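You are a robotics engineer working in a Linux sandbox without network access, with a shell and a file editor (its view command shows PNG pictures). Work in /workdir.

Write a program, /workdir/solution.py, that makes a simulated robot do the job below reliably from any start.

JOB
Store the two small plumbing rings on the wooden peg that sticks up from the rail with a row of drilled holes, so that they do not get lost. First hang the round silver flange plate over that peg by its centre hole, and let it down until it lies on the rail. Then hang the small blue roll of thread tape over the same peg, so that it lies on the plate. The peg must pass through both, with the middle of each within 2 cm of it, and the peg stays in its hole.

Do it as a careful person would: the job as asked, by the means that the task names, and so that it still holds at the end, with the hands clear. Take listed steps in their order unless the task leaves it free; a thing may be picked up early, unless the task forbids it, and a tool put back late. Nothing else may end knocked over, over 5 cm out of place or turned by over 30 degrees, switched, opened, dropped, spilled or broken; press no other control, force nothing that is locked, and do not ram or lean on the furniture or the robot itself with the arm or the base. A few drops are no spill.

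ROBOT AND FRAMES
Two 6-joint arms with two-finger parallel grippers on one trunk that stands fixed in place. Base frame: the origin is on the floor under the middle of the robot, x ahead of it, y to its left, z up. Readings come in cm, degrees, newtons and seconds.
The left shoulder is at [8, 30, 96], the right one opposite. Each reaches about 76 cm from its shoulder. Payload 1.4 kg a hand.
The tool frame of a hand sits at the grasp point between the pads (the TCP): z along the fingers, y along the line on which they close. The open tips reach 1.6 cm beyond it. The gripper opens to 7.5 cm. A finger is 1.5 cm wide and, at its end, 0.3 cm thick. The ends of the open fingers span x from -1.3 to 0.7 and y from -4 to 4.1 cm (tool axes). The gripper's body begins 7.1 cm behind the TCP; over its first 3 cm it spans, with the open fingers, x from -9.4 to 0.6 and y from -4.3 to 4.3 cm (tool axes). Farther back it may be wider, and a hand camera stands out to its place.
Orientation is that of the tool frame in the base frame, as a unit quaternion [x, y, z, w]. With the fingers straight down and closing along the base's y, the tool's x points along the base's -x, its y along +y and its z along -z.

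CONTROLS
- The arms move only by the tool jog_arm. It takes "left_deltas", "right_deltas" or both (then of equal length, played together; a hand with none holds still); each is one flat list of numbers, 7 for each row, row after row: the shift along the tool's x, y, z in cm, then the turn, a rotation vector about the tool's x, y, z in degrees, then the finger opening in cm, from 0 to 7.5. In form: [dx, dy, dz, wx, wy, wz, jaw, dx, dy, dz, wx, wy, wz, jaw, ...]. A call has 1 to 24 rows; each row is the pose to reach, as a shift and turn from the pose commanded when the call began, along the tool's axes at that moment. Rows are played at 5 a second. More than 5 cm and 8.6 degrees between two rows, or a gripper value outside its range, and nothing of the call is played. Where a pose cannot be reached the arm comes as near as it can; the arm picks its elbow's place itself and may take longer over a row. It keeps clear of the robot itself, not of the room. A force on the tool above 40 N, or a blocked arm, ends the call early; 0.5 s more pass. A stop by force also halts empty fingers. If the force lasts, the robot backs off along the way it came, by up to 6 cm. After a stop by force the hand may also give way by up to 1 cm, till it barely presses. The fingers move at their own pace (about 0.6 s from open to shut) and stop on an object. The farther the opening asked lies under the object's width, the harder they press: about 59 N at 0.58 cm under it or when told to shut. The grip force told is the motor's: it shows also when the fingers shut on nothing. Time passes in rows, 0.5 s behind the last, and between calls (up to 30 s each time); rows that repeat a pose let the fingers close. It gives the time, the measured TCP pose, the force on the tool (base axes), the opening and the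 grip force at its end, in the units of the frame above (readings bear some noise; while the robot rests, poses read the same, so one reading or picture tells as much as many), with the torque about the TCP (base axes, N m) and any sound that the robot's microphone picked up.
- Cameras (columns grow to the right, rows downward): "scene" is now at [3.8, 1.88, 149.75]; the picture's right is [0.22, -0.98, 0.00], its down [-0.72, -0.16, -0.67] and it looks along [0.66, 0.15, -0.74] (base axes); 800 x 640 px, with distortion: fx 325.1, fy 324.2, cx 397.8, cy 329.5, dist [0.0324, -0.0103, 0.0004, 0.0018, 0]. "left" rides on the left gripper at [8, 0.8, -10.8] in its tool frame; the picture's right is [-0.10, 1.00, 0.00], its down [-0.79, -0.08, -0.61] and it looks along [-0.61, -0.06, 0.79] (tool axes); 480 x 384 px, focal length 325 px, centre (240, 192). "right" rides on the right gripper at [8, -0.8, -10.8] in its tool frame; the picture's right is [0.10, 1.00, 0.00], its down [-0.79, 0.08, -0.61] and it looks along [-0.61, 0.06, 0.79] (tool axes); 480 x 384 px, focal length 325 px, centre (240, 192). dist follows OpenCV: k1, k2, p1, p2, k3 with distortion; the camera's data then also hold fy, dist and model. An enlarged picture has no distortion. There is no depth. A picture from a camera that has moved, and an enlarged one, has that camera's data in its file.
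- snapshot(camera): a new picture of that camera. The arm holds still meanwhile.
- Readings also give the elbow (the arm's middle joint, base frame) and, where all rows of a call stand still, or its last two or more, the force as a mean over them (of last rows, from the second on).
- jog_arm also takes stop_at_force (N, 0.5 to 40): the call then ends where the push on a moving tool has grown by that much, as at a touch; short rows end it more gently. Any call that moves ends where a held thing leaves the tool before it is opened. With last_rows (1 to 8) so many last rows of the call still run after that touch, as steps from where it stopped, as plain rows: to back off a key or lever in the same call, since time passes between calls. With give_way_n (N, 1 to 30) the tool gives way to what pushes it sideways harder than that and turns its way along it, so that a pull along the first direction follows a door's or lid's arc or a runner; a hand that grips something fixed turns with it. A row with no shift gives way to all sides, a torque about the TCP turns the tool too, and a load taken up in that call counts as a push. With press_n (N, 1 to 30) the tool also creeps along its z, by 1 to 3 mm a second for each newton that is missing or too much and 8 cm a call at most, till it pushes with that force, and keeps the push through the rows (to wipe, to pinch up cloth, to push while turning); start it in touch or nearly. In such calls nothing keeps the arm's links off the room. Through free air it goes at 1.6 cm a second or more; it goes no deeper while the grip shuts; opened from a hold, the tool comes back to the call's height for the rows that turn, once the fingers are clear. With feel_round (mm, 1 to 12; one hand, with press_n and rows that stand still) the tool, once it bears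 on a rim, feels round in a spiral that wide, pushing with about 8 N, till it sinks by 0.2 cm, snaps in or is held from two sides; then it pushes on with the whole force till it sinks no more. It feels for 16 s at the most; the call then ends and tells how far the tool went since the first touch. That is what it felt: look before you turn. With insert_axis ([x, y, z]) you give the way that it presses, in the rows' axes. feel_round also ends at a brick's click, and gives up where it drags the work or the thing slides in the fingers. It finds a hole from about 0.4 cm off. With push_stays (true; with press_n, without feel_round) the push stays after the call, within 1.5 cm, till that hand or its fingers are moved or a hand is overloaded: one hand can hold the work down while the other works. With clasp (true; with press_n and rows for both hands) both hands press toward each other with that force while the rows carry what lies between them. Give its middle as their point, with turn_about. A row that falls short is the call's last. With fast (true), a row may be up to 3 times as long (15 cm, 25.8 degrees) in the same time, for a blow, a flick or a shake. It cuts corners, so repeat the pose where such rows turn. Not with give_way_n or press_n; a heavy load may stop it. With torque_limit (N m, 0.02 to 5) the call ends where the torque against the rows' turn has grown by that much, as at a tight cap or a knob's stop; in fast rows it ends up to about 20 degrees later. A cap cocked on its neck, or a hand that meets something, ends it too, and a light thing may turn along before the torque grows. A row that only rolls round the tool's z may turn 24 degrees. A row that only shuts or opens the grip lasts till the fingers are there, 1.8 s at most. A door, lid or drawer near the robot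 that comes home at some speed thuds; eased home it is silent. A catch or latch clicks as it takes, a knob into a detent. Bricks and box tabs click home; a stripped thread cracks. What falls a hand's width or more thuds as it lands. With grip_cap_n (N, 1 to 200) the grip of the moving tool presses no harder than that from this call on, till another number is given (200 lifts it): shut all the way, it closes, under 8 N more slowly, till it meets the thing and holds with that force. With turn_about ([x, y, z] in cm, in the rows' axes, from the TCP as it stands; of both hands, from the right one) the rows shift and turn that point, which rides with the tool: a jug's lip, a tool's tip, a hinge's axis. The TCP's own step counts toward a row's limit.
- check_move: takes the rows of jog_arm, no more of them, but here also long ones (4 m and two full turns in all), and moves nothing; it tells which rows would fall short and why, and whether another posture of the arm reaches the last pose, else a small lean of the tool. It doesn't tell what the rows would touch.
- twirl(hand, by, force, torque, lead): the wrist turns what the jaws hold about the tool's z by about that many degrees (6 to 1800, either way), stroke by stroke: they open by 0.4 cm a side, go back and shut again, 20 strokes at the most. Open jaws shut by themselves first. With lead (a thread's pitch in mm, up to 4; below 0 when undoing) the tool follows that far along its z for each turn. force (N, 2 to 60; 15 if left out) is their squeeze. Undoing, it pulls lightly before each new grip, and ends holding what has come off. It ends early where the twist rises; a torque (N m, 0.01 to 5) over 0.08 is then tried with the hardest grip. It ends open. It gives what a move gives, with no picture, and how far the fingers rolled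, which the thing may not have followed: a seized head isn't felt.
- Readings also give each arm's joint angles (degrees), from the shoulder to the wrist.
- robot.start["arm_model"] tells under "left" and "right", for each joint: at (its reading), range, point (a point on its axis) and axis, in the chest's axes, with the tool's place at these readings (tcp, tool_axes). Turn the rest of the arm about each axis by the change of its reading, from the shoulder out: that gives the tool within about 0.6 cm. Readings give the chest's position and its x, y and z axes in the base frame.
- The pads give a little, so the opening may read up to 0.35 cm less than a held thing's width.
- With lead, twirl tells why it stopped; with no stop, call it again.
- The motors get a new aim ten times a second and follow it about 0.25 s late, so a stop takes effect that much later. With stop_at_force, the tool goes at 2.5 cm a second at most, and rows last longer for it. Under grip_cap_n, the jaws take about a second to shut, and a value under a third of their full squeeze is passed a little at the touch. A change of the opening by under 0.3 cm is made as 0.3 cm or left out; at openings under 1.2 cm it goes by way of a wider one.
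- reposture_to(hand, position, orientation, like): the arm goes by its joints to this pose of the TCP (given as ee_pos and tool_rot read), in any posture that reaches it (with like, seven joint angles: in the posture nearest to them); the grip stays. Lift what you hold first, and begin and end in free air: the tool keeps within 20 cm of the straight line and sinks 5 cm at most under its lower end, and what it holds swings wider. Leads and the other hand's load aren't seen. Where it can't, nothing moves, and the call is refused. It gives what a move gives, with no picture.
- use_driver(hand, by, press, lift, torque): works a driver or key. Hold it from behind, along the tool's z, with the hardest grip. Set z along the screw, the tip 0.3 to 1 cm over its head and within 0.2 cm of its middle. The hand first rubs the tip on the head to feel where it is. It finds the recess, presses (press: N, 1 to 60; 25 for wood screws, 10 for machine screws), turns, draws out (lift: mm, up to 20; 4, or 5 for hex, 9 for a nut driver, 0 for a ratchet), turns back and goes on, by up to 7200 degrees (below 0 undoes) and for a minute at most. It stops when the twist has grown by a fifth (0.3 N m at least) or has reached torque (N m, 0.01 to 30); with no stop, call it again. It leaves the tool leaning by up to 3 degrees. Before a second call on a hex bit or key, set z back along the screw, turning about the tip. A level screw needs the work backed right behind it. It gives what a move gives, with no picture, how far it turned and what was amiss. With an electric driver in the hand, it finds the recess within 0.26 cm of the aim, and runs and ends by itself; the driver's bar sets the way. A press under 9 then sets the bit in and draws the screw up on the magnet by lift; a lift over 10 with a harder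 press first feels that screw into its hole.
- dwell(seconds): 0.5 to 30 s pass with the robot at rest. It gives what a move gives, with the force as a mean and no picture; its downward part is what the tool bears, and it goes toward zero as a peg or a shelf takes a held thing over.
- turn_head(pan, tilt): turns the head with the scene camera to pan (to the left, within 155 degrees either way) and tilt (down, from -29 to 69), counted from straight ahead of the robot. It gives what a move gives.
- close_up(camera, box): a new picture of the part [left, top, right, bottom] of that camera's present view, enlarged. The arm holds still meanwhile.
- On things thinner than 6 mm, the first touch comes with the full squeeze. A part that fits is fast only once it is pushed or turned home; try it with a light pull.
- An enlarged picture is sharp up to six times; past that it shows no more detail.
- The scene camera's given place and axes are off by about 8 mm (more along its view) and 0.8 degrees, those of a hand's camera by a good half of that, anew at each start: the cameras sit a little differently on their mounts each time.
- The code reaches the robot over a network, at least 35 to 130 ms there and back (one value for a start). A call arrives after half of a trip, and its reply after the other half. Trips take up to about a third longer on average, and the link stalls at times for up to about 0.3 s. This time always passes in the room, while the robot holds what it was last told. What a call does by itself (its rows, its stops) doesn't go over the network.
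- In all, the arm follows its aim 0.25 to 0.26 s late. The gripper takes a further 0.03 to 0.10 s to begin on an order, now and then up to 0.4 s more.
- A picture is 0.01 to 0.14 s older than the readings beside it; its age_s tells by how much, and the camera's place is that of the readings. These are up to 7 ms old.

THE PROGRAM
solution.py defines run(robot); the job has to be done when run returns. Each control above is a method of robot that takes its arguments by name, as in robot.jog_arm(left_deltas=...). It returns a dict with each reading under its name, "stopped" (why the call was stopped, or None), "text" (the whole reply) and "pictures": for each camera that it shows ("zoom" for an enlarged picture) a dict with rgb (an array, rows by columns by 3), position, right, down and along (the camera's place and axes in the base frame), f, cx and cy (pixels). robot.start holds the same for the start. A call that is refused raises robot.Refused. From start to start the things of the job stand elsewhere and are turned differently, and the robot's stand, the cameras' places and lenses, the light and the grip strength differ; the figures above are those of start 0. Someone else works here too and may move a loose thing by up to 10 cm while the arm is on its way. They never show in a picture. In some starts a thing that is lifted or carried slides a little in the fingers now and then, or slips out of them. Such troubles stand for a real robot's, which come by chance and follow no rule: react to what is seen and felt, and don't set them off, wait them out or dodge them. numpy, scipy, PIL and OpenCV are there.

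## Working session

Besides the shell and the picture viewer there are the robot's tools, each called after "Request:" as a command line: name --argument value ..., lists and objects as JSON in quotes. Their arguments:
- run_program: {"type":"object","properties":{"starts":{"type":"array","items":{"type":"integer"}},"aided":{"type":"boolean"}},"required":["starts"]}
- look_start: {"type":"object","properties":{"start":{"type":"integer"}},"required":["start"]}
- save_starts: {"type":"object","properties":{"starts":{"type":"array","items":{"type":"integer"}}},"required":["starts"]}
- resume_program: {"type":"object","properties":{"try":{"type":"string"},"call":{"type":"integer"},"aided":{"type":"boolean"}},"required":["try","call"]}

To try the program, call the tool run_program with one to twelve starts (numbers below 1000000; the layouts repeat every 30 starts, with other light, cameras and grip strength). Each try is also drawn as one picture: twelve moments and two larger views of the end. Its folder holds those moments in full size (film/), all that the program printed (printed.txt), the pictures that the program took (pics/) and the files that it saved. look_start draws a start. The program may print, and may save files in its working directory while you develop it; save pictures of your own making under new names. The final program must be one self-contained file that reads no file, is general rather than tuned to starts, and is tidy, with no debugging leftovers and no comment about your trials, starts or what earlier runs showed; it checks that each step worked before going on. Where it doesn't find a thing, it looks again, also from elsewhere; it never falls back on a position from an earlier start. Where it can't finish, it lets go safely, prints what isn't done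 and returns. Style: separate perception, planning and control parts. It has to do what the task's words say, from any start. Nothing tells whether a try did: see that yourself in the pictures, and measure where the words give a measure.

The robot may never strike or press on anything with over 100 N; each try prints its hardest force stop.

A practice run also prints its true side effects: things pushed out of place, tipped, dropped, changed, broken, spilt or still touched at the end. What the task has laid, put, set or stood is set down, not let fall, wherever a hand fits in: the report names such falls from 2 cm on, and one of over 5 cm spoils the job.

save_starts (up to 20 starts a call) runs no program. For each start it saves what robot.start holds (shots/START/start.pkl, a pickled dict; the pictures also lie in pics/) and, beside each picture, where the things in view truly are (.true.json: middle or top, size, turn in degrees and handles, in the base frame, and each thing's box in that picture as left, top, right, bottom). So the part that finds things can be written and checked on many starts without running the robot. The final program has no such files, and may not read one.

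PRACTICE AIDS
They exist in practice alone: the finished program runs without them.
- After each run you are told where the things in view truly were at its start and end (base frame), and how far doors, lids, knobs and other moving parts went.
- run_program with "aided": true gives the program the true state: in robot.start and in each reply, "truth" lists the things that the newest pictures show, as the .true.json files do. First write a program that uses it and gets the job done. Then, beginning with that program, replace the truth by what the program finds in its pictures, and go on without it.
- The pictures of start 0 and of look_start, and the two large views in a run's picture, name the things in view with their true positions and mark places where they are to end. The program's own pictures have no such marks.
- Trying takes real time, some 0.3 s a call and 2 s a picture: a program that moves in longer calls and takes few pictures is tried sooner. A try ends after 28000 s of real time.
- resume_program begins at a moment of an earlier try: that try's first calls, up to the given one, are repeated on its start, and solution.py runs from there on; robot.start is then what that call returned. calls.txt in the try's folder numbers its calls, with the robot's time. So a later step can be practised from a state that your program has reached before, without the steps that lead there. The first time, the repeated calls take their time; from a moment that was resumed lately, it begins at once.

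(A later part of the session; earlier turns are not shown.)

```bash
cd /workdir && tail -n 60 runs/023_start*/dbg.txt
```

```text
==> runs/023_start34/dbg.txt <==
survey [(array([55. , -0.4, 90.1]), 0), (array([50.4, 11.4, 90.5]), 0)] [55.0, 0.0, 90.5] [50.7, 11.8, 90.7]
seize roll 15 6 [0.03 0.08 0.43] [ 0.02 -0.    0.34] l t32 tr[40. -0.] op5.31 15.1N el100
put [54.   7.6 90.2] l t42 tr[41. -0.] op6.91 0.1N el85 [55.0, 0.0, 90.5] [54.1, 7.8, 90.7]
seize flan 7 4 [ 0.01 -0.04  0.23] FAIL l t62 tr[39.  0.] op7.49 0.1N el61
seize flan 7 5 [0.04 0.02 0.48] FAIL l t83 tr[36.  0.] op7.49 0.0N el60
seize flan 7 5 [ 0.08 -0.07  0.17] FAIL l t103 tr[37.  0.] op7.46 0.1N el61
seize flan 7 5 [0.07 0.   0.19] FAIL l t124 tr[37. -0.] op7.49 0.0N el62
seize flan 7 6 [ 0.05 -0.06  0.2 ] FAIL l t145 tr[37. -0.] op7.49 0.1N el64
SETBACK the flange plate does not stay in the fingers l t145 tr[37. -0.] op7.49 0.1N el64 [53.9, 0.0, 90.5] [54.1, 7.8, 90.7]
survey [(array([53.9, -0.4, 90.1]), 0), (array([53.7,  7.4, 90.6]), 0)] [53.9, 0.0, 90.5] [54.1, 7.8, 90.7]
SETBACK the roll of tape is not where it was l t176 tr[42. -0.] op6.88 0.1N el89 [53.9, 0.0, 90.5] [54.1, 7.8, 90.7]
survey [(array([53.9, -0.3, 90.1]), 0), (array([53.7,  7.5, 90.6]), 0)] [53.9, 0.0, 90.5] [54.1, 7.8, 90.7]
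seize roll 15 5 [0.05 0.11 0.79] [-0.   0.   0.6] l t211 tr[41. -0.] op5.25 13.4N el85
put [56.9  7.7 90.2] l t220 tr[41.  0.] op6.85 0.0N el78 [53.9, 0.0, 90.5] [56.8, 8.0, 90.7]
seize flan 7 4 [ 0.   -0.04  0.23] [-0.06  0.01  0.26] l t240 tr[37.  0.] op6.05 5.7N el57
put [57.   7.6 91.9] l t250 tr[38. -0.] op7.49 0.1N el61 [56.6, 7.7, 92.0] [56.8, 8.0, 90.7]
seize flan 25 6 [-0.13 -0.02 -0.48] [-0.16 -0.03 -0.63] l t270 tr[41.  0.] op6.05 21.1N el76
  both [-7.16  1.06  4.46] true [-7.5   0.9   4.37] 0 lean 1 sup 0.76 l t273 tr[41. -0.] op6.05 20.8N el77
  both [-0.28 -0.36  5.44] true [-0.5  -0.3   5.47] 2 lean 1 sup 0.75 l t277 tr[43.  0.] op6.05 20.9N el44
  both [-0.03 -0.06  4.44] true [-0.3   0.1   4.47] 0 lean 0 sup 0.73 l t279 tr[42.  0.] op6.05 21.4N el42
  both [ 0.06 -0.    2.48] true [-0.2   0.1   2.57] 1 lean 1 sup 0.66 l t281 tr[41.  0.] op6.05 21.5N el46
  both [-0.02  0.12  0.81] true [-0.2   0.2   0.87] 0 lean 0 sup 0.64 l t283 tr[42.  0.] op6.05 20.7N el54
inspect [('flan', array([ 0.05,  0.12, -0.09]))] 0.67
SETBACK the roll of tape is not to be seen between the fingers l t309 tr[41. -0.] op5.22 15.0N el77 [64.7, 18.7, 93.9] [56.5, 7.9, 92.1]1
put [57.1  7.8 90.3] l t318 tr[42. -0.] op6.82 0.0N el76 [64.7, 18.7, 93.9] [56.9, 7.8, 90.7]
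inspect [('flan', array([ 0.07,  0.1 , -0.09]))] 0.68
survey [(array([65.1, 18.2, 93.5]), 1), (array([56.5,  7.4, 90.5]), 0)] [64.7, 18.7, 93.9] [56.9, 7.8, 90.7]
SETBACK the roll of tape is not where it was l t346 tr[42.  0.] op6.91 0.2N el80 [64.7, 18.7, 93.9] [56.9, 7.8, 90.7]
inspect [('flan', array([ 0.17,  0.03, -0.15]))] 0.68
survey [(array([65.3, 18.2, 93.4]), 1), (array([56.5,  7.4, 90.6]), 0)] [64.7, 18.7, 93.9] [56.9, 7.8, 90.7]
SETBACK the roll of tape is not where it was l t374 tr[42. -0.] op6.91 0.1N el80 [64.7, 18.7, 93.9] [56.9, 7.8, 90.7]
inspect [('flan', array([ 0.08,  0.1 , -0.1 ]))] 0.68
survey [(array([65.1, 18.2, 93.5]), 1), (array([56.5,  7.4, 90.6]), 0)] [64.7, 18.7, 93.9] [56.9, 7.8, 90.7]
SETBACK the roll of tape is not where it was l t403 tr[42. -0.] op6.91 0.0N el81 [64.7, 18.7, 93.9] [56.9, 7.8, 90.7]
inspect [('flan', array([ 0.04,  0.09, -0.08]))] 0.66
survey [(array([65.1, 18.3, 93.5]), 1), (array([56.6,  7.4, 90.5]), 0)] [64.7, 18.7, 93.9] [56.9, 7.8, 90.7]
SETBACK the roll of tape is not where it was l t430 tr[42. -0.] op6.91 0.0N el80 [64.7, 18.7, 93.9] [56.9, 7.8, 90.7]
inspect [('flan', array([ 0.05,  0.11, -0.07]))] 0.68
survey [(array([65.1, 18.2, 93.5]), 0), (array([56.5,  7.4, 90.6]), 0)] [64.7, 18.7, 93.9] [56.9, 7.8, 90.7]
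seize roll 15 5 [-0.06  0.03  0.54] [ 0.06 -0.01  0.47] l t462 tr[41. -0.] op5.22 9.7N el76
  both [-7.49  1.14  4.07] true [-7.7   0.9   3.95] 1 lean 2 sup 0.75 l t465 tr[41. -0.] op5.22 10.0N el76
  both [-0.24 -0.36  5.5 ] true [-0.4  -0.3   5.45] 1 lean 1 sup 0.72 l t469 tr[43. -0.] op5.22 10.3N el37
  both [-0.03 -0.16  4.36] true [-0.1  -0.1   4.35] 0 lean 0 sup 0.74 l t471 tr[42. -0.] op5.22 10.8N el37
  both [-0.07  0.05  1.78] true [-0.2   0.1   1.75] 2 lean 2 sup 0.68 l t473 tr[40. -0.] op5.22 10.4N el41
SETBACK the roll of tape is not to be seen between the fingers l t475 tr[43. -0.] op5.22 10.4N el52 [64.7, 18.7, 93.8] [65.0, 18.5, 95.1]1
inspect [('roll', array([ 0.28, -0.  ,  0.88]))] 0.67
survey [(array([65.3, 18.1, 94.5]), 1), (array([62.6,  7.6, 89.6]), 45)] [64.7, 18.7, 93.8] [65.0, 18.6, 95.0]
END l t498 tr[24. -0.] op7.49 0.1N el94 [64.7, 18.7, 93.8] [65.0, 18.6, 95.0]

==> runs/023_start48/dbg.txt <==
survey [(array([60. , -5.6, 90.8]), 0), (array([58.5,  5.1, 90.9]), 0)] [60.0, -5.0, 90.5] [58.7, 5.6, 90.7]
seize roll 15 4 [0.17 0.   0.72] [0.19 0.   0.63] l t120 tr[49.  0.] op5.22 12.5N el82
put [63.   2.4 90.8] l t130 tr[50.  0.] op6.92 0.2N el62 [60.0, -5.0, 90.5] [63.3, 3.0, 90.7]
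SETBACK the flange plate is not where it was l t135 tr[45. -0.] op7.5 0.2N el49 [59.0, -14.8, 90.5] [63.3, 3.0, 90.7]
survey [(array([ 59.2, -15.5,  90.8]), 0), (array([63. ,  2.5, 91.1]), 0)] [59.0, -14.8, 90.5] [63.3, 3.0, 90.7]
SETBACK the roll of tape is not where it was l t166 tr[50.  0.] op6.9 0.3N el64 [59.0, -14.8, 90.5] [63.3, 3.0, 90.7]
survey [(array([ 59.2, -15.5,  90.8]), 0), (array([63.1,  2.5, 91.1]), 0)] [59.0, -14.8, 90.5] [63.3, 3.0, 90.7]
seize roll 15 5 [ 0.01 -0.16  0.44] [ 0.09 -0.02  0.25] l t204 tr[49. -0.] op5.22 11.8N el59
put [62.2 -2.5 90.8] l t217 tr[49.  0.] op6.9 0.1N el52 [59.0, -14.8, 90.5] [62.7, -1.9, 90.7]
seize flan 7 7 [0.19 0.02 0.24] FAIL r t252 tr[36.  0.] op7.5 0.0N el63
seize flan 7 5 [0.17 0.04 0.24] FAIL r t274 tr[39.  0.] op7.5 0.0N el68
seize flan 7 7 [ 0.1  -0.07  0.34] FAIL r t298 tr[38.  0.] op7.47 0.0N el68
seize flan 7 5 [ 0.16 -0.15  0.47] FAIL r t319 tr[37.  0.] op7.5 0.1N el67
seize flan 7 5 [ 0.1  -0.01  0.53] FAIL r t341 tr[37.  0.] op7.47 0.2N el68
SETBACK the flange plate does not stay in the fingers r t341 tr[37.  0.] op7.47 0.2N el68 [57.5, -14.8, 90.5] [62.7, -1.9, 90.7]
survey [(array([ 57.6, -15.5,  90.8]), 0), (array([62.6, -2.4, 91.1]), 0)] [57.5, -14.8, 90.5] [62.7, -1.9, 90.7]
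seize roll 15 6 [0.05 0.07 0.18] [0.26 0.01 0.15] l t376 tr[50. -0.] op5.22 12.9N el48
put [61.6 -3.5 90.8] l t389 tr[50.  1.] op6.92 0.0N el58 [57.5, -14.8, 90.5] [62.0, -2.7, 90.7]
seize flan 7 5 [-0.02  0.08  0.29] FAIL r t417 tr[38.  0.] op7.5 0.1N el70
seize flan 7 7 [-0.    0.01  0.24] FAIL r t441 tr[37. -0.] op7.5 0.0N el70
seize flan 7 5 [ 0.06 -0.07  0.34] FAIL r t463 tr[37.  0.] op7.5 0.1N el70
seize flan 7 5 [0.02 0.02 0.24] FAIL r t485 tr[38.  0.] op7.5 0.1N el71
seize flan 7 6 [-0.07 -0.12  0.24] FAIL r t511 tr[37. -0.] op7.5 0.0N el65
SETBACK the flange plate does not stay in the fingers r t511 tr[37. -0.] op7.5 0.0N el65 [56.8, -14.9, 90.5] [62.0, -2.7, 90.7]
survey [(array([ 56.9, -15.5,  90.8]), 0), (array([61.8, -3.2, 91.1]), 0)] [56.8, -14.9, 90.5] [62.0, -2.7, 90.7]
seize flan 7 6 [-0.11  0.14  0.25] FAIL r t553 tr[37.  0.] op7.47 0.0N el72
seize flan 7 7 [ 0.12 -0.03  0.52] FAIL r t578 tr[37. -0.] op7.47 0.1N el72
seize flan 7 6 [ 0.12 -0.14  0.46] FAIL r t602 tr[37.  0.] op7.5 0.1N el72
seize flan 7 5 [-0.1   0.13  0.27] FAIL r t623 tr[38.  0.] op7.5 0.0N el72
seize flan 7 6 [ 0.08 -0.06  0.48] FAIL r t649 tr[41.  0.] op7.5 0.0N el64
SETBACK the flange plate does not stay in the fingers r t649 tr[41.  0.] op7.5 0.0N el64 [56.8, -15.1, 90.5] [62.0, -2.7, 90.7]
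survey [(array([ 56.9, -15.7,  90.9]), 0), (array([61.8, -3.2, 91.2]), 0)] [56.8, -15.1, 90.5] [62.0, -2.7, 90.7]
seize flan 7 5 [-0.04  0.05  0.25] FAIL r t690 tr[36. -0.] op7.45 0.0N el71
seize flan 7 6 [ 0.07 -0.09  0.26] FAIL r t714 tr[38.  0.] op7.5 0.0N el73
seize flan 7 5 [ 0.18 -0.05  0.52] FAIL r t738 tr[41.  0.] op7.5 0.0N el64
seize flan 7 5 [ 0.11 -0.05  0.41] FAIL r t760 tr[38.  0.] op7.5 0.2N el73
seize flan 7 6 [-0.09  0.05  0.25] FAIL r t783 tr[37. -0.] op7.45 0.1N el74
SETBACK the flange plate does not stay in the fingers r t783 tr[37. -0.] op7.45 0.1N el74 [56.6, -15.0, 90.5] [62.0, -2.7, 90.7]
survey [(array([ 56.6, -15.7,  90.8]), 0), (array([61.8, -3.2, 91.1]), 0)] [56.6, -15.0, 90.5] [62.0, -2.7, 90.7]
seize flan 7 5 [-0.12  0.18  0.41] FAIL r t824 tr[39.  0.] op7.47 0.0N el76
seize flan 7 6 [-0.03 -0.14  0.25] FAIL r t847 tr[39. -0.] op7.5 0.0N el75
seize flan 7 6 [-0.09  0.05  0.27] FAIL r t869 tr[38. -0.] op7.47 0.0N el74
seize flan 7 6 [ 0.04 -0.07  0.24] FAIL r t892 tr[38.  0.] op7.5 0.1N el75
seize flan 7 5 [ 0.09 -0.03  0.59] FAIL r t914 tr[39.  0.] op7.47 0.1N el76
SETBACK the flange plate does not stay in the fingers r t914 tr[39.  0.] op7.47 0.1N el76 [56.3, -15.1, 90.5] [62.0, -2.7, 90.7]
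survey [(array([ 56.3, -15.7,  90.9]), 0), (array([61.7, -3.3, 91.2]), 0)] [56.3, -15.1, 90.5] [62.0, -2.7, 90.7]
seize flan 7 6 [-0.08  0.24  0.27] FAIL r t955 tr[38.  0.] op7.5 0.1N el74
seize flan 7 5 [-0.01 -0.09  0.25] FAIL r t978 tr[37.  0.] op7.47 0.1N el74
seize flan 7 8 [-0.13 -0.06  0.25] FAIL r t1005 tr[38.  0.] op7.47 0.0N el74
seize flan 7 5 [-0.   -0.15  0.5 ] FAIL r t1027 tr[38.  0.] op7.45 0.1N el76
seize flan 7 6 [0.07 0.01 0.5 ] FAIL r t1050 tr[38.  0.] op7.5 0.1N el76
SETBACK the flange plate does not stay in the fingers r t1050 tr[38.  0.] op7.5 0.1N el76 [55.8, -15.0, 90.5] [62.0, -2.7, 90.7]
survey [(array([ 55.9, -15.5,  90.8]), 0), (array([61.8, -3.2, 91.2]), 0)] [55.8, -15.0, 90.5] [62.0, -2.7, 90.7]
seize flan 7 5 [ 0.07 -0.04  0.4 ] FAIL r t1092 tr[38.  0.] op7.47 0.0N el77
seize flan 7 5 [ 0.04 -0.05  0.43] FAIL r t1112 tr[38.  0.] op7.5 0.0N el78
seize flan 7 5 [ 0.04 -0.01  0.23] FAIL r t1133 tr[37.  0.] op7.47 0.1N el77
seize flan 7 5 [ 0.05 -0.08  0.43] FAIL r t1156 tr[37.  0.] op7.45 0.2N el78
seize flan 7 6 [-0.12  0.04  0.38] FAIL r t1180 tr[37.  0.] op7.45 0.0N el79
SETBACK the flange plate does not stay in the fingers r t1180 tr[37.  0.] op7.45 0.0N el79 [55.3, -14.9, 90.5] [62.0, -2.7, 90.7]
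END r t1184 tr[25. -0.] op7.45 0.0N el87 [55.3, -14.9, 90.5] [62.0, -2.7, 90.7]
```

```bash
cd /workdir; ls; wc -l src/*.py; cat src/p0_head.py src/p5*.py src/p6*.py
```

```text
__pycache__
build.py
dev.py
devfit.py
devjob.py
devrun.py
exp_carry.py
full_dev.py
lib.py
list.py
m1.py
mont.py
pics
runs
sheet.py
shots
sol.py
solution.py
src
start0
t1.py
t10.py
t11.py
t12.py
t13.py
t14.py
t2.py
t3.py
t4.py
t5.py
t6.py
t7.py
t8.py
t9.py
    4 src/p0_head.py
   69 src/p1_geometry.py
  115 src/p2_shapes.py
  186 src/p3_fit.py
  136 src/p4_find.py
  188 src/p5_plan.py
  151 src/p6_arm.py
  282 src/p7_job.py
 1131 total
import cv2
import numpy as np
from scipy.spatial.transform import Rotation
from scipy.stats import qmc
# --------------------------------------------------------------------------
# Planning
# --------------------------------------------------------------------------

TIP = np.array([0.5, 0.0, 1.6])
WIDE_OPEN = 7.5


class Grip:
    """A way of taking a ring from both sides."""

    def __init__(self, ring, height, force, press=0.0, tilt=None):
        self.ring, self.force = ring, force
        self.opening = min(ring.width + 1.5, WIDE_OPEN)
        self.height = height  # of the fingertips over the ring's underside
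        self.press = press    # how far they are then pushed against what the ring lies on
        self.tilt = tilt      # of the tool; by default that with which it reaches the peg


# The plate's rim tapers upward, so on a flat top only a light grip at the very bottom holds it, and
# not surely. Standing on the narrower roll, it lets the fingers reach below its edge for a firm one.
LIGHT_GRIP = Grip(PLATE, height=0.3, force=7, press=1.4, tilt=36)
FIRM_GRIP = Grip(PLATE, height=-0.6, force=25)
ROLL_GRIP = Grip(ROLL, height=0.45, force=15)


def heading_of(vector):
    return np.degrees(np.arctan2(vector[1], vector[0]))


def flat(vector):
    return vector * [1, 1, 0]


def ahead(axes):
    """The level direction in which a tilted tool points."""
    return unit(flat(axes[:, 2]))


def upright(pose):
    return Pose(pose.origin, turn_onto(pose.axes[:, 2], UP) @ pose.axes)


def tool_axes(heading, tilt, normal=UP):
    """Fingers tilted from straight down toward a heading, closing within the plane of that normal."""
    along = turn(heading * UP) @ turn([0, -tilt, 0]) @ -UP
    across = unit(np.cross(normal, along))
    return np.column_stack([np.cross(across, along), across, along])


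def tips_at(point, axes):
    """The tool's pose that puts the middle between the fingertips at a point."""
    return Pose(point - axes @ TIP, axes)


def holding_at(point, axes, held):
    """The tool's pose that puts the middle of a held ring's underside at a point."""
    return Pose(point - axes @ held.origin, axes)


def pointing_at(hand, point, tilt):
    """The pose with the fingertips at a point, and the hand in line with its shoulder."""
    return tips_at(point, tool_axes(heading_of(point - hand.kinematics.shoulder), tilt))


def least_tilt(hand, point):
    """The least tilt of the tool with which the fingertips reach a point with ease."""
    return next((tilt for tilt in range(30, 62, 2) if hand.reaches(pointing_at(hand, point, tilt), 38)), 62)


def hand_points(opening):
    """Points on the outside of the fingers, the gripper's body and the camera, in the tool's frame."""
    points = []
    for z, far, thickness in ((1.6, -0.5, 0.25), (0.2, -1.8, 0.45), (-1.2, -3.0, 0.75), (-2.9, -4.5, 1.45),
                              (-4.3, -5.5, 2.05), (-7.1, -9.4, 2.5)):
        points += [(x, side * (opening / 2 + y), z)
                   for x in np.linspace(0.55, far, 3) for y in (0, thickness) for side in (-1, 1)]
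    camera = np.array(np.meshgrid(*[(-1.5, 0, 1.5)] * 3)).reshape(3, -1).T - [0, 0, 1]
    return np.vstack([points, camera @ turn([0, -37.5, 0]).T + [8, 0, -10.8]])


class Layout:
    """Where the things are, as the hands see them."""

    def __init__(self, rail, rail_pose):
        self.rail, self.rail_pose = rail, rail_pose
        self.rings = {}

    @property
    def peg(self):
        return self.rail_pose.place(self.rail.peg_foot)

    @property
    def bench_height(self):
        return self.peg[2] - Rail.HEIGHT

    def seat(self, ring):
        return Pose(self.peg + ring.seat * UP)

    def is_seated(self, ring, pose):
        offset = pose.origin - self.seat(ring).origin
        return np.hypot(*offset[:2]) < 1.0 and abs(offset[2]) < 0.4 and pose.lean < 10

    @property
    def plate_is_on_roll(self):
        if PLATE not in self.rings or ROLL not in self.rings:
            return False
        plate, roll = self.rings[PLATE], self.rings[ROLL]
        return np.linalg.norm(flat(plate.origin - roll.origin)) < 2.5 and plate.lean < 8

    def clearance(self, points, ignored=()):
        """The least distance from points to the rail, the peg and the rings."""
        def to_cylinder(shape, pose):
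            local = pose.local(points)
            return np.maximum(np.hypot(*local[:, :2].T) - shape.radius, local[:, 2] - shape.height)
        local = self.rail_pose.local(points)
        gaps = [np.maximum(self.rail.low - local, local - self.rail.high).max(axis=1), to_cylinder(PEG, Pose(self.peg))]
        gaps += [to_cylinder(ring.shape, pose) for ring, pose in self.rings.items() if ring not in ignored]
        return np.min(gaps)


def plan_grasp(hand, layout, grip):
    """The tool's axes for a grip: within reach and clear of the other things; or None."""
    lying = layout.rings[grip.ring]
    point = lying.place(grip.height * UP)
    radial = heading_of(point - hand.kinematics.shoulder)
    wanted = grip.tilt or least_tilt(hand, layout.peg + (PEG.height + 1.5) * UP)
    ignored = RINGS if grip is FIRM_GRIP else [grip.ring]
    points, options = hand_points(grip.opening), []
    for offset in range(-45, 46, 5):
        for tilt in range(32, 51, 2):
            pose = tips_at(point, tool_axes(radial + offset, tilt, lying.axes[:, 2]))
            gap = layout.clearance(pose.place(points), ignored)
            if gap > -0.2:
                cost = abs(offset) / 10 + abs(tilt - wanted) / 3 + 8 * abs(pose.axes[2, 1]) + 5 * max(1.3 - gap, 0)
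                options.append((cost, pose))
    for _, pose in sorted(options, key=lambda option: option[0]):
        if hand.reaches(pose, 40) and hand.reaches(pose.shifted(2 * UP), 33):
            return pose.axes
    return None


def plan_holding(hand, held, point):
    """The tool's axes that bring a held ring to a point as level as the arm's reach allows; or None."""
    level = turn_onto((hand.pose @ held).axes[:, 2], UP) @ hand.pose.axes
    level = turn((heading_of(point - hand.kinematics.shoulder) - heading_of(level[:, 2])) * UP) @ level
    tilt = np.degrees(np.arccos(-level[2, 2]))
    pitch = max(least_tilt(hand, point), min(tilt, 54)) - tilt
    if abs(pitch) > 16 or abs(level[2, 1]) > 0.2:
        return None
    return turn(pitch * np.cross(ahead(level), UP)) @ level


def is_good_spot(hands, layout, ring, spot, front):
    """Whether the hands can work on a ring at a spot, clear of the rest and well in from `front`."""
    if spot[0] < front + 2.5:
        return False
    for hand in hands:
        pose = pointing_at(hand, spot + 0.5 * UP, 46)
        points = np.vstack([pose.place(hand_points(WIDE_OPEN)), PLATE.hull(Pose(spot))])
        if layout.clearance(points, [ring]) < 1.3 or not hand.reaches(pose.shifted(2 * UP), 38):
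            return False
    return True


def plan_spot(hands, layout, ring, near, front):
    """A good spot on the bench for a ring, close to a point and to where the ring was; or None."""
    was = layout.rings[ring].origin
    spots = [np.r_[near[:2] + [x, y], layout.bench_height] for x in range(-14, 15) for y in range(-14, 15)]

    def cost(spot):
        return 2 * np.linalg.norm(spot - near) + np.linalg.norm(spot - was) + 2 * max(front + 5 - spot[0], 0)
    return next((spot for spot in sorted(spots, key=cost) if is_good_spot(hands, layout, ring, spot, front + 0.7)), None)


def plan_carry(hand, layout, goal, ring=None, held=None):
    """Poses from where the hand is to a goal: up first, but no higher than the things on the way need."""
    start, points = hand.pose, hand_points(hand.reading("opening"))
    if ring:
        points = np.vstack([points, ring.hull(held)])
    for lift in np.arange(1.5, 12, 0.5):
        raised = start.shifted(lift * UP)
        over = goal.shifted(max(raised.origin[2] - goal.origin[2], 0) * UP)
        way = [raised.moved(raised.step_to(over) * share) for share in np.linspace(0, 1, 25)]
        gaps = [layout.clearance(pose.place(points), [ring]) for pose in way]
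        if min(gaps) > min(2.0, gaps[-1] - 0.1) and raised.place(TIP)[2] > layout.bench_height + 2.5:
            break
    return raised, over, goal
# --------------------------------------------------------------------------
# Control: the arm
# --------------------------------------------------------------------------

class Kinematics:
    """The arm's six moving joints, from the model that the robot tells."""

    ELBOW = 2

    def __init__(self, start, hand):
        model, chest = start["arm_model"][hand], Pose(start["chest position"], np.transpose(start["chest axes"]))
        limits = np.array(model["range"], float)
        self.moving = limits[:, 1] > limits[:, 0]
        self.limits = limits[self.moving]
        self.rest = np.array(model["at"], float)[self.moving]
        self.points = chest.place(np.array(model["point"])[self.moving])
        self.axes = unit(np.array(model["axis"])[self.moving]) @ chest.axes.T
        self.tool = chest @ Pose(model["tcp"], Rotation.from_matrix(np.transpose(model["tool_axes"])).as_matrix())
        self.shoulder = self.points[0]

    def forward(self, angles):
        """The tool's pose, and its step for one degree of each joint."""
        link, lines = Pose(np.zeros(3)), []
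        for point, axis, angle in zip(self.points, self.axes, angles - self.rest):
            lines.append((link.place(point), link.axes @ axis))
            rotation = turn(axis * angle)
            link = link @ Pose(point - rotation @ point, rotation)
        tool = link @ self.tool
        columns = [np.r_[np.radians(np.cross(axis, tool.origin - point)), axis] for point, axis in lines]
        return tool, np.column_stack(columns)

    def solve(self, pose):
        """Joint angles for a pose, or None if it is out of reach."""
        angles = self.rest.copy()
        for _ in range(40):
            tool, jacobian = self.forward(angles)
            step = tool.step_to(pose)
            if np.abs(step).max() < 0.01:
                return angles
            change = np.linalg.solve(jacobian.T @ jacobian + 1e-5 * np.eye(6), jacobian.T @ step)
            angles = np.clip(angles + change / max(1, np.abs(change).max() / 15), *self.limits.T)
            angles[self.ELBOW] = max(angles[self.ELBOW], 18)
        return None

    def reaches(self, pose, bend):
        """Whether the arm gets there with its elbow still bent by that many degrees."""
        angles = self.solve(pose)
        return angles is not None and angles[self.ELBOW] >= bend

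    def within_reach(self, pose):
        """The pose, drawn in toward the shoulder as far as is needed."""
        inward = unit((self.shoulder - pose.origin) * [1, 1, 0])
        for distance in np.arange(0, 12, 0.25):
            if self.reaches(pose.shifted(distance * inward), 26):
                return pose.shifted(distance * inward)
        return pose


class Hand:
    """An arm with its gripper and camera.

    Its poses are the readings, turned by `skew`: the sag of the arm, as told by
    level things that the camera has seen.
    """

    def __init__(self, robot, name):
        self.robot, self.name = robot, name
        self.kinematics = Kinematics(robot.start, name)
        self.reply = robot.start
        self.skew = np.eye(3)
        self.home = self.command = self.read_pose
        self.jaw = WIDE_OPEN
        self.calibrated = False
        self.mount = self.home.inverse() @ camera_pose(robot.start["pictures"][name])

    def reading(self, what):
        return self.reply[f"{self.name}_{what}"]

    @property
    def read_pose(self):
        return Pose(self.reading("ee_pos"), Rotation.from_quat(self.reading("tool_rot")).as_matrix())

    @property
    def pose(self):
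        read = self.read_pose
        return Pose(read.origin, self.skew @ read.axes)

    def as_read(self, pose):
        return Pose(pose.origin, self.skew.T @ pose.axes)

    def reaches(self, pose, bend=36):
        return self.kinematics.reaches(self.as_read(pose), bend)

    # ---- seeing

    def _picture(self):
        return self.robot.snapshot(camera=self.name)["pictures"][self.name]

    def look(self):
        """A new picture, with the fingers masked out."""
        view = View(self._picture(), self.pose @ self.mount)
        for outline in Fingers(self.reading("opening")).outlines:
            view.cover(self.pose.place(outline), 1)
        return view

    def calibrate(self):
        """Find where the camera truly sits, from the outline of the fingers."""
        fit = find_fingers(View(self._picture(), self.mount), self.reading("opening"))
        if fit:
            self.mount, self.calibrated = fit.inverse() @ self.mount, True

    def level_by(self, seen):
        """Correct the skew by a thing that lies level; give its pose after the correction."""
        correction = turn_onto(seen.axes[:, 2], UP)
        if np.linalg.norm(turn_vector(correction @ self.skew)) > 9:
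            return seen
        self.skew = correction @ self.skew
        pivot = self.pose.origin
        return Pose(pivot + correction @ (seen.origin - pivot), correction @ seen.axes)

    # ---- moving

    def _play(self, commands, **options):
        while commands:
            rows = []
            for command in commands[:24]:
                relative = self.command.inverse() @ command
                rows += [*relative.origin, *turn_vector(relative.axes), self.jaw]
            self.reply = self.robot.jog_arm(**{f"{self.name}_deltas": [float(n) for n in rows]}, **options)
            self.command, commands = commands[:24][-1], commands[24:]
            if self.reply["stopped"] or np.linalg.norm(self.command.origin - self.read_pose.origin) > 6:
                self.command = self.read_pose
                return False
        return True

    def _follow(self, commands, pace):
        rows = [self.kinematics.within_reach(row) for row in subdivide(self.command, commands, pace, 5)]
        rows = subdivide(self.command, rows, 4.5, 8)
        return self._play(rows + 2 * rows[-1:])

    def travel(self, *poses, pace=2.0):
        """Go through poses in free air, to within the centimetre or so by which the joints lag."""
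        return self._follow([self.as_read(pose) for pose in poses], pace)

    def nudge(self, pose, pace=0.4):
        """Make a short move, keeping the lag that the joints have now."""
        return self._follow([self.command.moved(self.read_pose.step_to(self.as_read(pose)))], pace)

    def grip(self, opening, force=200):
        self.jaw = opening
        return self._play([self.command] * 3, grip_cap_n=force)
```

```bash
cd /workdir; cat src/p7_job.py; cat devjob.py devrun.py
```

```text
# --------------------------------------------------------------------------
# Control: the job
# --------------------------------------------------------------------------

class Setback(Exception):
    """A step did not work; the hand is to let go safely and look again."""


class Job:
    def __init__(self, robot):
        self.head = Head(robot)
        self.left, self.right = Hand(robot, "left"), Hand(robot, "right")
        self.hand = self.left
        self.layout = None
        self.front = np.inf           # the nearest x at which the bench is known to bear a ring
        self.stored = []              # the rings last seen in their places on the peg
        self.ring = self.held = None  # the ring in the fingers, and its pose in the tool's frame

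    # ---- getting about

    def go(self, goal, pace=3.0):
        way = plan_carry(self.hand, self.layout, goal, self.ring, self.held) if self.layout else [goal]
        self.hand.travel(*way, pace=pace)

    def park(self):
        rest = Pose(self.hand.home.origin + [3, 0, 12], tool_axes(0, 25))
        if np.linalg.norm(self.hand.pose.origin - rest.origin) > 3:
            if self.hand.pose.origin[0] < rest.origin[0] + 2:
                self.hand.travel(rest, pace=3)
            else:
                self.go(rest)

    def use(self, hand):
        if hand is not self.hand:
            self.park()
            self.hand = hand
            self.park()
        if not hand.calibrated:
            hand.calibrate()

    # ---- looking round

    def survey(self):
        """Find the rail and the rings with the scene camera, and check them against the hand's."""
        self.use(self.left)
        self.park()
        overview = self.head.look(WORK_AREA[0], 45)
        found = search_rail(overview, self.head.look, self.layout and (self.layout.rail, self.layout.rail_pose))
        if found is None:
            raise Setback("the rail with the peg is not to be seen")
        self.layout = layout = Layout(found[0], upright(found[1]))
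        rings = {ring: search_ring(overview, ring, layout.bench_height, self.head.look) for ring in RINGS}
        peg = layout.peg
        self.inspect(1.5, 2.5)
        for ring, pose in rings.items():
            if pose is not None and ring not in self.stored:
                layout.rings[ring] = Pose(pose.origin + layout.peg - peg, pose.axes if pose.lean > 10 else None)
                self.front = min(self.front, layout.rings[ring].origin[0])
        plate = layout.rings.get(PLATE)
        if ROLL not in layout.rings and plate and 0.7 < plate.origin[2] - layout.bench_height < 2.5:
            layout.rings[ROLL] = Pose(np.r_[plate.origin[:2], layout.bench_height])

    def see_rail(self, view, shift, lean):
        for ring in self.stored:
            view.cover(ring.hull(self.layout.seat(ring)))
        seen = find_rail(view, self.layout.rail, self.layout.rail_pose, shift, lean)
        if seen is None:
            raise Setback("the rail is not where it was")
        self.layout.rail_pose = self.hand.level_by(seen)

    def inspect(self, shift, lean):
        """Look at the peg from close by, and note which rings lie in their places on it."""
        hand, layout = self.hand, self.layout
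        pose = pointing_at(hand, layout.peg + (PEG.height + 2) * UP, 47)
        self.go(pose.shifted(-7 * ahead(pose.axes)))
        self.see_rail(hand.look(), shift, lean)
        view, self.stored = hand.look(), []
        for ring in RINGS[::-1]:
            seen = find_ring(view, ring, layout.seat(ring), 0.4, 1.5)
            if seen is not None and layout.is_seated(ring, seen):
                layout.rings[ring] = seen
                self.stored.append(ring)
                view.cover(ring.hull(seen))

    def see_lying(self, ring, shift, lean):
        view, expected = self.hand.look(), self.layout.rings[ring]
        seen = find_ring(view, ring, expected, shift, lean) or find_ring(view, ring, expected, 1.5, 12)
        if seen is None:
            raise Setback(f"the {ring.name} is not where it was")
        if seen.lean < 7:
            seen = self.hand.level_by(seen)
        self.layout.rings[ring] = seen
        return seen

    def holds(self, ring):
        return abs(self.hand.reading("opening") - ring.width + 0.15) < 0.3

    def see_held(self):
        """Find how the ring sits in the fingers now; give the view, with the ring masked out."""
        ring, hand = self.ring, self.hand
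        if not self.holds(ring):
            raise Setback(f"the {ring.name} has slipped out of the fingers")
        view, expected = hand.look(), hand.pose @ self.held
        seen = find_ring(view, ring, expected, 0.3, 2) or find_ring(view, ring, expected, 0.7, 10)
        if seen is None:
            raise Setback(f"the {ring.name} is not to be seen between the fingers")
        self.held = hand.pose.inverse() @ seen
        view.cover(ring.hull(seen))
        return view

    def see_over_peg(self, shift=0.4, lean=1.0):
        """Where the held ring is, counted from the foot of the peg."""
        self.see_rail(self.see_held(), shift, lean)
        return self.hand.pose.place(self.held.origin) - self.layout.peg

    # ---- taking a ring and setting it down

    def straddle(self, grip):
        """Bring the open fingertips down on either side of a ring; give the tool's axes."""
        hand, ring = self.hand, grip.ring

        def plan():
            axes = plan_grasp(hand, self.layout, grip)
            if axes is None:
                raise Setback(f"there is no way to the {ring.name}")
            return axes

        axes = plan()
        hand.grip(grip.opening)
        self.go(tips_at(self.layout.rings[ring].origin + 4.5 * UP - 2.5 * ahead(axes), axes))
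        lying, axes = self.see_lying(ring, 1.5, 2), plan()
        for height, play in ((ring.shape.height + 1.7, 0.45), (ring.shape.height + 0.4, 0.3), (grip.height, 0.25)):
            for _ in range(4):
                hand.nudge(tips_at(lying.place(height * UP), axes))
                lying = self.see_lying(ring, 0.5, 1.2)
                miss = lying.local(hand.pose.place(TIP)) - height * UP
                if np.linalg.norm(flat(miss)) < play and miss[2] < play + 0.1:
                    break
        if np.linalg.norm(flat(miss)) > 0.7 or miss[2] > 0.7:
            raise Setback(f"the fingers do not get round the {ring.name}")
        return axes

    def seize(self, grip):
        """Try once to take a ring and lift it; tell whether it came along."""
        hand, ring = self.hand, grip.ring
        axes = self.straddle(grip)
        lying = self.layout.rings[ring]
        press = grip.press * (UP + 0.6 * ahead(axes))
        if grip.press:
            hand.nudge(tips_at(lying.place(grip.height * UP) - press, axes))
        hand.grip(ring.width + 0.45)
        hand.grip(ring.width - 1.2, grip.force)
        closed = self.holds(ring)
        self.held = hand.pose.inverse() @ lying
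        hand.nudge(hand.pose.shifted(2.6 * UP + press), pace=0.3)
        if not (closed and self.holds(ring)):
            hand.grip(grip.opening)
            return False
        self.ring = ring
        self.see_held()
        return True

    def take(self, grip):
        if not any(self.seize(grip) for _ in range(5)):
            raise Setback(f"the {grip.ring.name} does not stay in the fingers")

    def put_down(self, point, axes):
        """Carry the held ring to a point, and let go of it there."""
        hand = self.hand
        lean = Pose(point, axes @ self.held.axes).lean
        point = point + self.ring.shape.radius * np.sin(np.radians(lean)) * UP
        self.go(holding_at(point + 2 * UP, axes, self.held), pace=1.2)
        for _ in range(3):
            if not self.holds(self.ring):
                raise Setback(f"the {self.ring.name} has slipped out of the fingers")
            if hand.pose.place(self.held.origin)[2] < point[2] + 0.4:
                break
            hand.nudge(holding_at(point - 0.3 * UP, axes, self.held))
        self.release()

    def release(self):
        hand = self.hand
        self.layout.rings[self.ring] = upright(hand.pose @ self.held)
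        hand.grip(min(self.ring.width + 1.5, WIDE_OPEN))
        self.ring = None
        hand.nudge(hand.pose.shifted(3.5 * UP))

    def move(self, grip, hand, point):
        self.use(hand)
        self.take(grip)
        axes = plan_holding(hand, self.held, point + 2 * UP)
        if axes is None:
            raise Setback(f"the {grip.ring.name} sits askew in the fingers")
        self.put_down(point, axes)

    # ---- hanging it over the peg

    def hang(self):
        hand, layout, ring = self.hand, self.layout, self.ring
        axes = plan_holding(hand, self.held, layout.peg + (PEG.height + 1.5) * UP)
        if axes is None:
            raise Setback(f"the {ring.name} sits askew in the fingers")

        def over_peg(height, short=0.0):
            return holding_at(layout.peg + height * UP - short * ahead(axes), axes, self.held)

        self.go(over_peg(PEG.height + 2.3, 7.5), pace=1.5)
        self.see_over_peg(1.2, 2)
        hand.travel(over_peg(PEG.height + 2.3), pace=1)
        offset = self.see_over_peg()
        for _ in range(4):
            if np.linalg.norm(flat(offset)) < 0.2:
                break
            hand.nudge(over_peg(PEG.height + 1.6))
            offset = self.see_over_peg()
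        for _ in range(10):
            hand.nudge(over_peg(max(offset[2] - 1.1, ring.seat - 0.1)))
            offset = self.see_over_peg()
            lowest = min(ring.hull(hand.pose @ self.held)[:, 2].min(), hand.pose.place(TIP)[2] - 0.2)
            if lowest < layout.peg[2] + ring.seat + 0.2:
                break
        else:
            raise Setback(f"the {ring.name} does not go down the peg")
        self.release()

    # ---- the steps of the job

    def nearest_hand(self, ring):
        left, right = (least_tilt(hand, self.layout.rings[ring].origin + UP) for hand in (self.left, self.right))
        return self.left if left <= max(right, 44) else self.right

    def shift_roll(self, hands, near):
        spot = plan_spot(hands, self.layout, ROLL, near, self.front)
        if spot is None:
            raise Setback(f"there is no room for the {ROLL.name}")
        self.move(ROLL_GRIP, self.nearest_hand(ROLL), spot)
        self.see_lying(ROLL, 1.0, 2)

    def stand_plate_on_roll(self):
        layout, hand = self.layout, self.nearest_hand(PLATE)
        plate, roll = layout.rings[PLATE], layout.rings[ROLL]
        touching = np.linalg.norm(flat(plate.origin - roll.origin)) < 5.9
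        if not touching and (roll.lean > 7 or not is_good_spot({hand, self.left}, layout, ROLL, roll.origin, self.front)):
            self.shift_roll({hand, self.left}, plate.origin)
        self.move(LIGHT_GRIP, hand, layout.rings[ROLL].place(TAPE.height * UP))

    def store(self, grip):
        self.use(self.left)
        self.take(grip)
        self.hang()
        self.stored.append(grip.ring)
        self.inspect(0.6, 1.5)
        if grip.ring not in self.stored:
            raise Setback(f"the {grip.ring.name} does not lie in its place")

    def work(self):
        self.survey()
        for ring in RINGS:
            if ring not in self.layout.rings:
                raise Setback(f"the {ring.name} is not to be seen")
        if not self.stored:
            if not self.layout.plate_is_on_roll:
                self.stand_plate_on_roll()
            self.store(FIRM_GRIP)
        if ROLL not in self.stored:
            if plan_grasp(self.left, self.layout, ROLL_GRIP) is None:
                self.shift_roll({self.left, self.right}, self.layout.rings[ROLL].origin)
            self.store(ROLL_GRIP)

    def let_go(self):
        """Set down whatever the hand still holds."""
        hand, ring = self.hand, self.ring
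        if ring and self.holds(ring):
            offset = hand.pose.place(self.held.origin) - self.layout.peg
            spot = plan_spot([hand], self.layout, ring, self.layout.rings[ring].origin, self.front)
            if spot is None or (np.hypot(*offset[:2]) < 0.8 and offset[2] < PEG.height - 0.5):
                self.release()
            else:
                axes = plan_holding(hand, self.held, spot + 2 * UP)
                self.put_down(spot, hand.pose.axes if axes is None else axes)
        self.ring = None
        hand.grip(WIDE_OPEN)
from devrun import *
import traceback
class J(Job):
    def __init__(s,robot): Job.__init__(s,robot); s.R=robot; s.V=True
    def st(s): H=s.hand; return f"{H.name[0]} t{H.reply['time']:.0f} tr{tilt_roll(H).round(0)} op{H.reading('opening')} {H.reading('gripper_force')}N el{H.reading('joint angles')[3]:.0f}"
    def tt(s): 
        o=[]
        for n in TN.values():
            t=tr(s.R,n); o.append(f"{t[0]}{t[1] or ''}" if t else '-')
        return ' '.join(o)
    def survey(s):
        s.R.tag='survey'; Job.survey(s); P('survey',[(p.origin.round(1),round(p.lean)) for p in s.layout.rings.values()],s.tt())
    def straddle(s,grip):
        s.R.tag='straddle'; n=len(s.R.log)
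        try: return Job.straddle(s,grip)
        finally: s.rel=rel(s.hand,s.layout.rings[grip.ring].origin); s.n=(len(s.R.log)-n)//2
    def seize(s,grip):
        ok=Job.seize(s,grip); P('seize',grip.ring.name[:4],grip.force,s.n,s.rel,rel(s.hand,s.hand.pose.place(s.held.origin)) if ok else 'FAIL',s.st()); return ok
    def put_down(s,p,a):
        s.R.tag='put'; Job.put_down(s,p,a); P('put',p.round(1),s.st(),s.tt())
    def see_over_peg(s,*a):
        s.R.tag='hang'
        o=Job.see_over_peg(s,*a); t=tr(s.R,TN[s.ring.name]); g=tr(s.R,'joining peg')
        if s.V: P('  both',o,'true',t and g and np.array(t[0])-g[0]+[0,0,.3-s.ring.shape.height/2],t and t[1],'lean %.0f sup %.2f'%((s.hand.pose@s.held).lean,loc.last.support),s.st())
        return o
    def inspect(s,*a):
        s.R.tag='inspect'; Job.inspect(s,*a); 
        if s.stored: P('inspect',[(r.name[:4],s.layout.rings[r].origin-s.layout.peg) for r in s.stored],round(loc.last.support,2))
def drive(robot,cls=J,rounds=12):
    robot=Rec(robot)
    try:
        j=cls(robot)
        for k in range(rounds):
            try: j.work(); break
            except Setback as e:
                P('SETBACK',e,j.st(),j.tt())
                try: j.let_go()
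                except Setback as e: P('SETBACK2',e); j.let_go()
        j.park(); P('END',j.st(),j.tt())
    finally: robot.save()
import sys,time; sys.path.insert(0,'/workdir')
from lib import Rec,truth
import sol
from sol import *
np.set_printoptions(linewidth=250,suppress=True,precision=2)
out=open('dbg.txt','w',1)
def P(*a): print(*a,file=out)
TN={'flange plate':'pipe flange','roll of tape':'thread tape'}
def tr(robot,name):
    for n,kw,r in robot.log[::-1]:
        if 'truth' in r:
            t=truth(r,name)
            return (t['centre'],t['tilt']) if t else None
_locate=sol.locate
def loc(*a,**k):
    f=_locate(*a,**k); loc.last=f; return f
sol.locate=loc
def rel(H,p):
    a=ahead(H.pose.axes); d=H.pose.place(TIP)-p; return np.array([d@a,d@np.cross(UP,a),d[2]])
def tilt_roll(H):
    R=H.pose.axes; return np.degrees([np.arccos(-R[2,2]),np.arcsin(R[2,1])])
```

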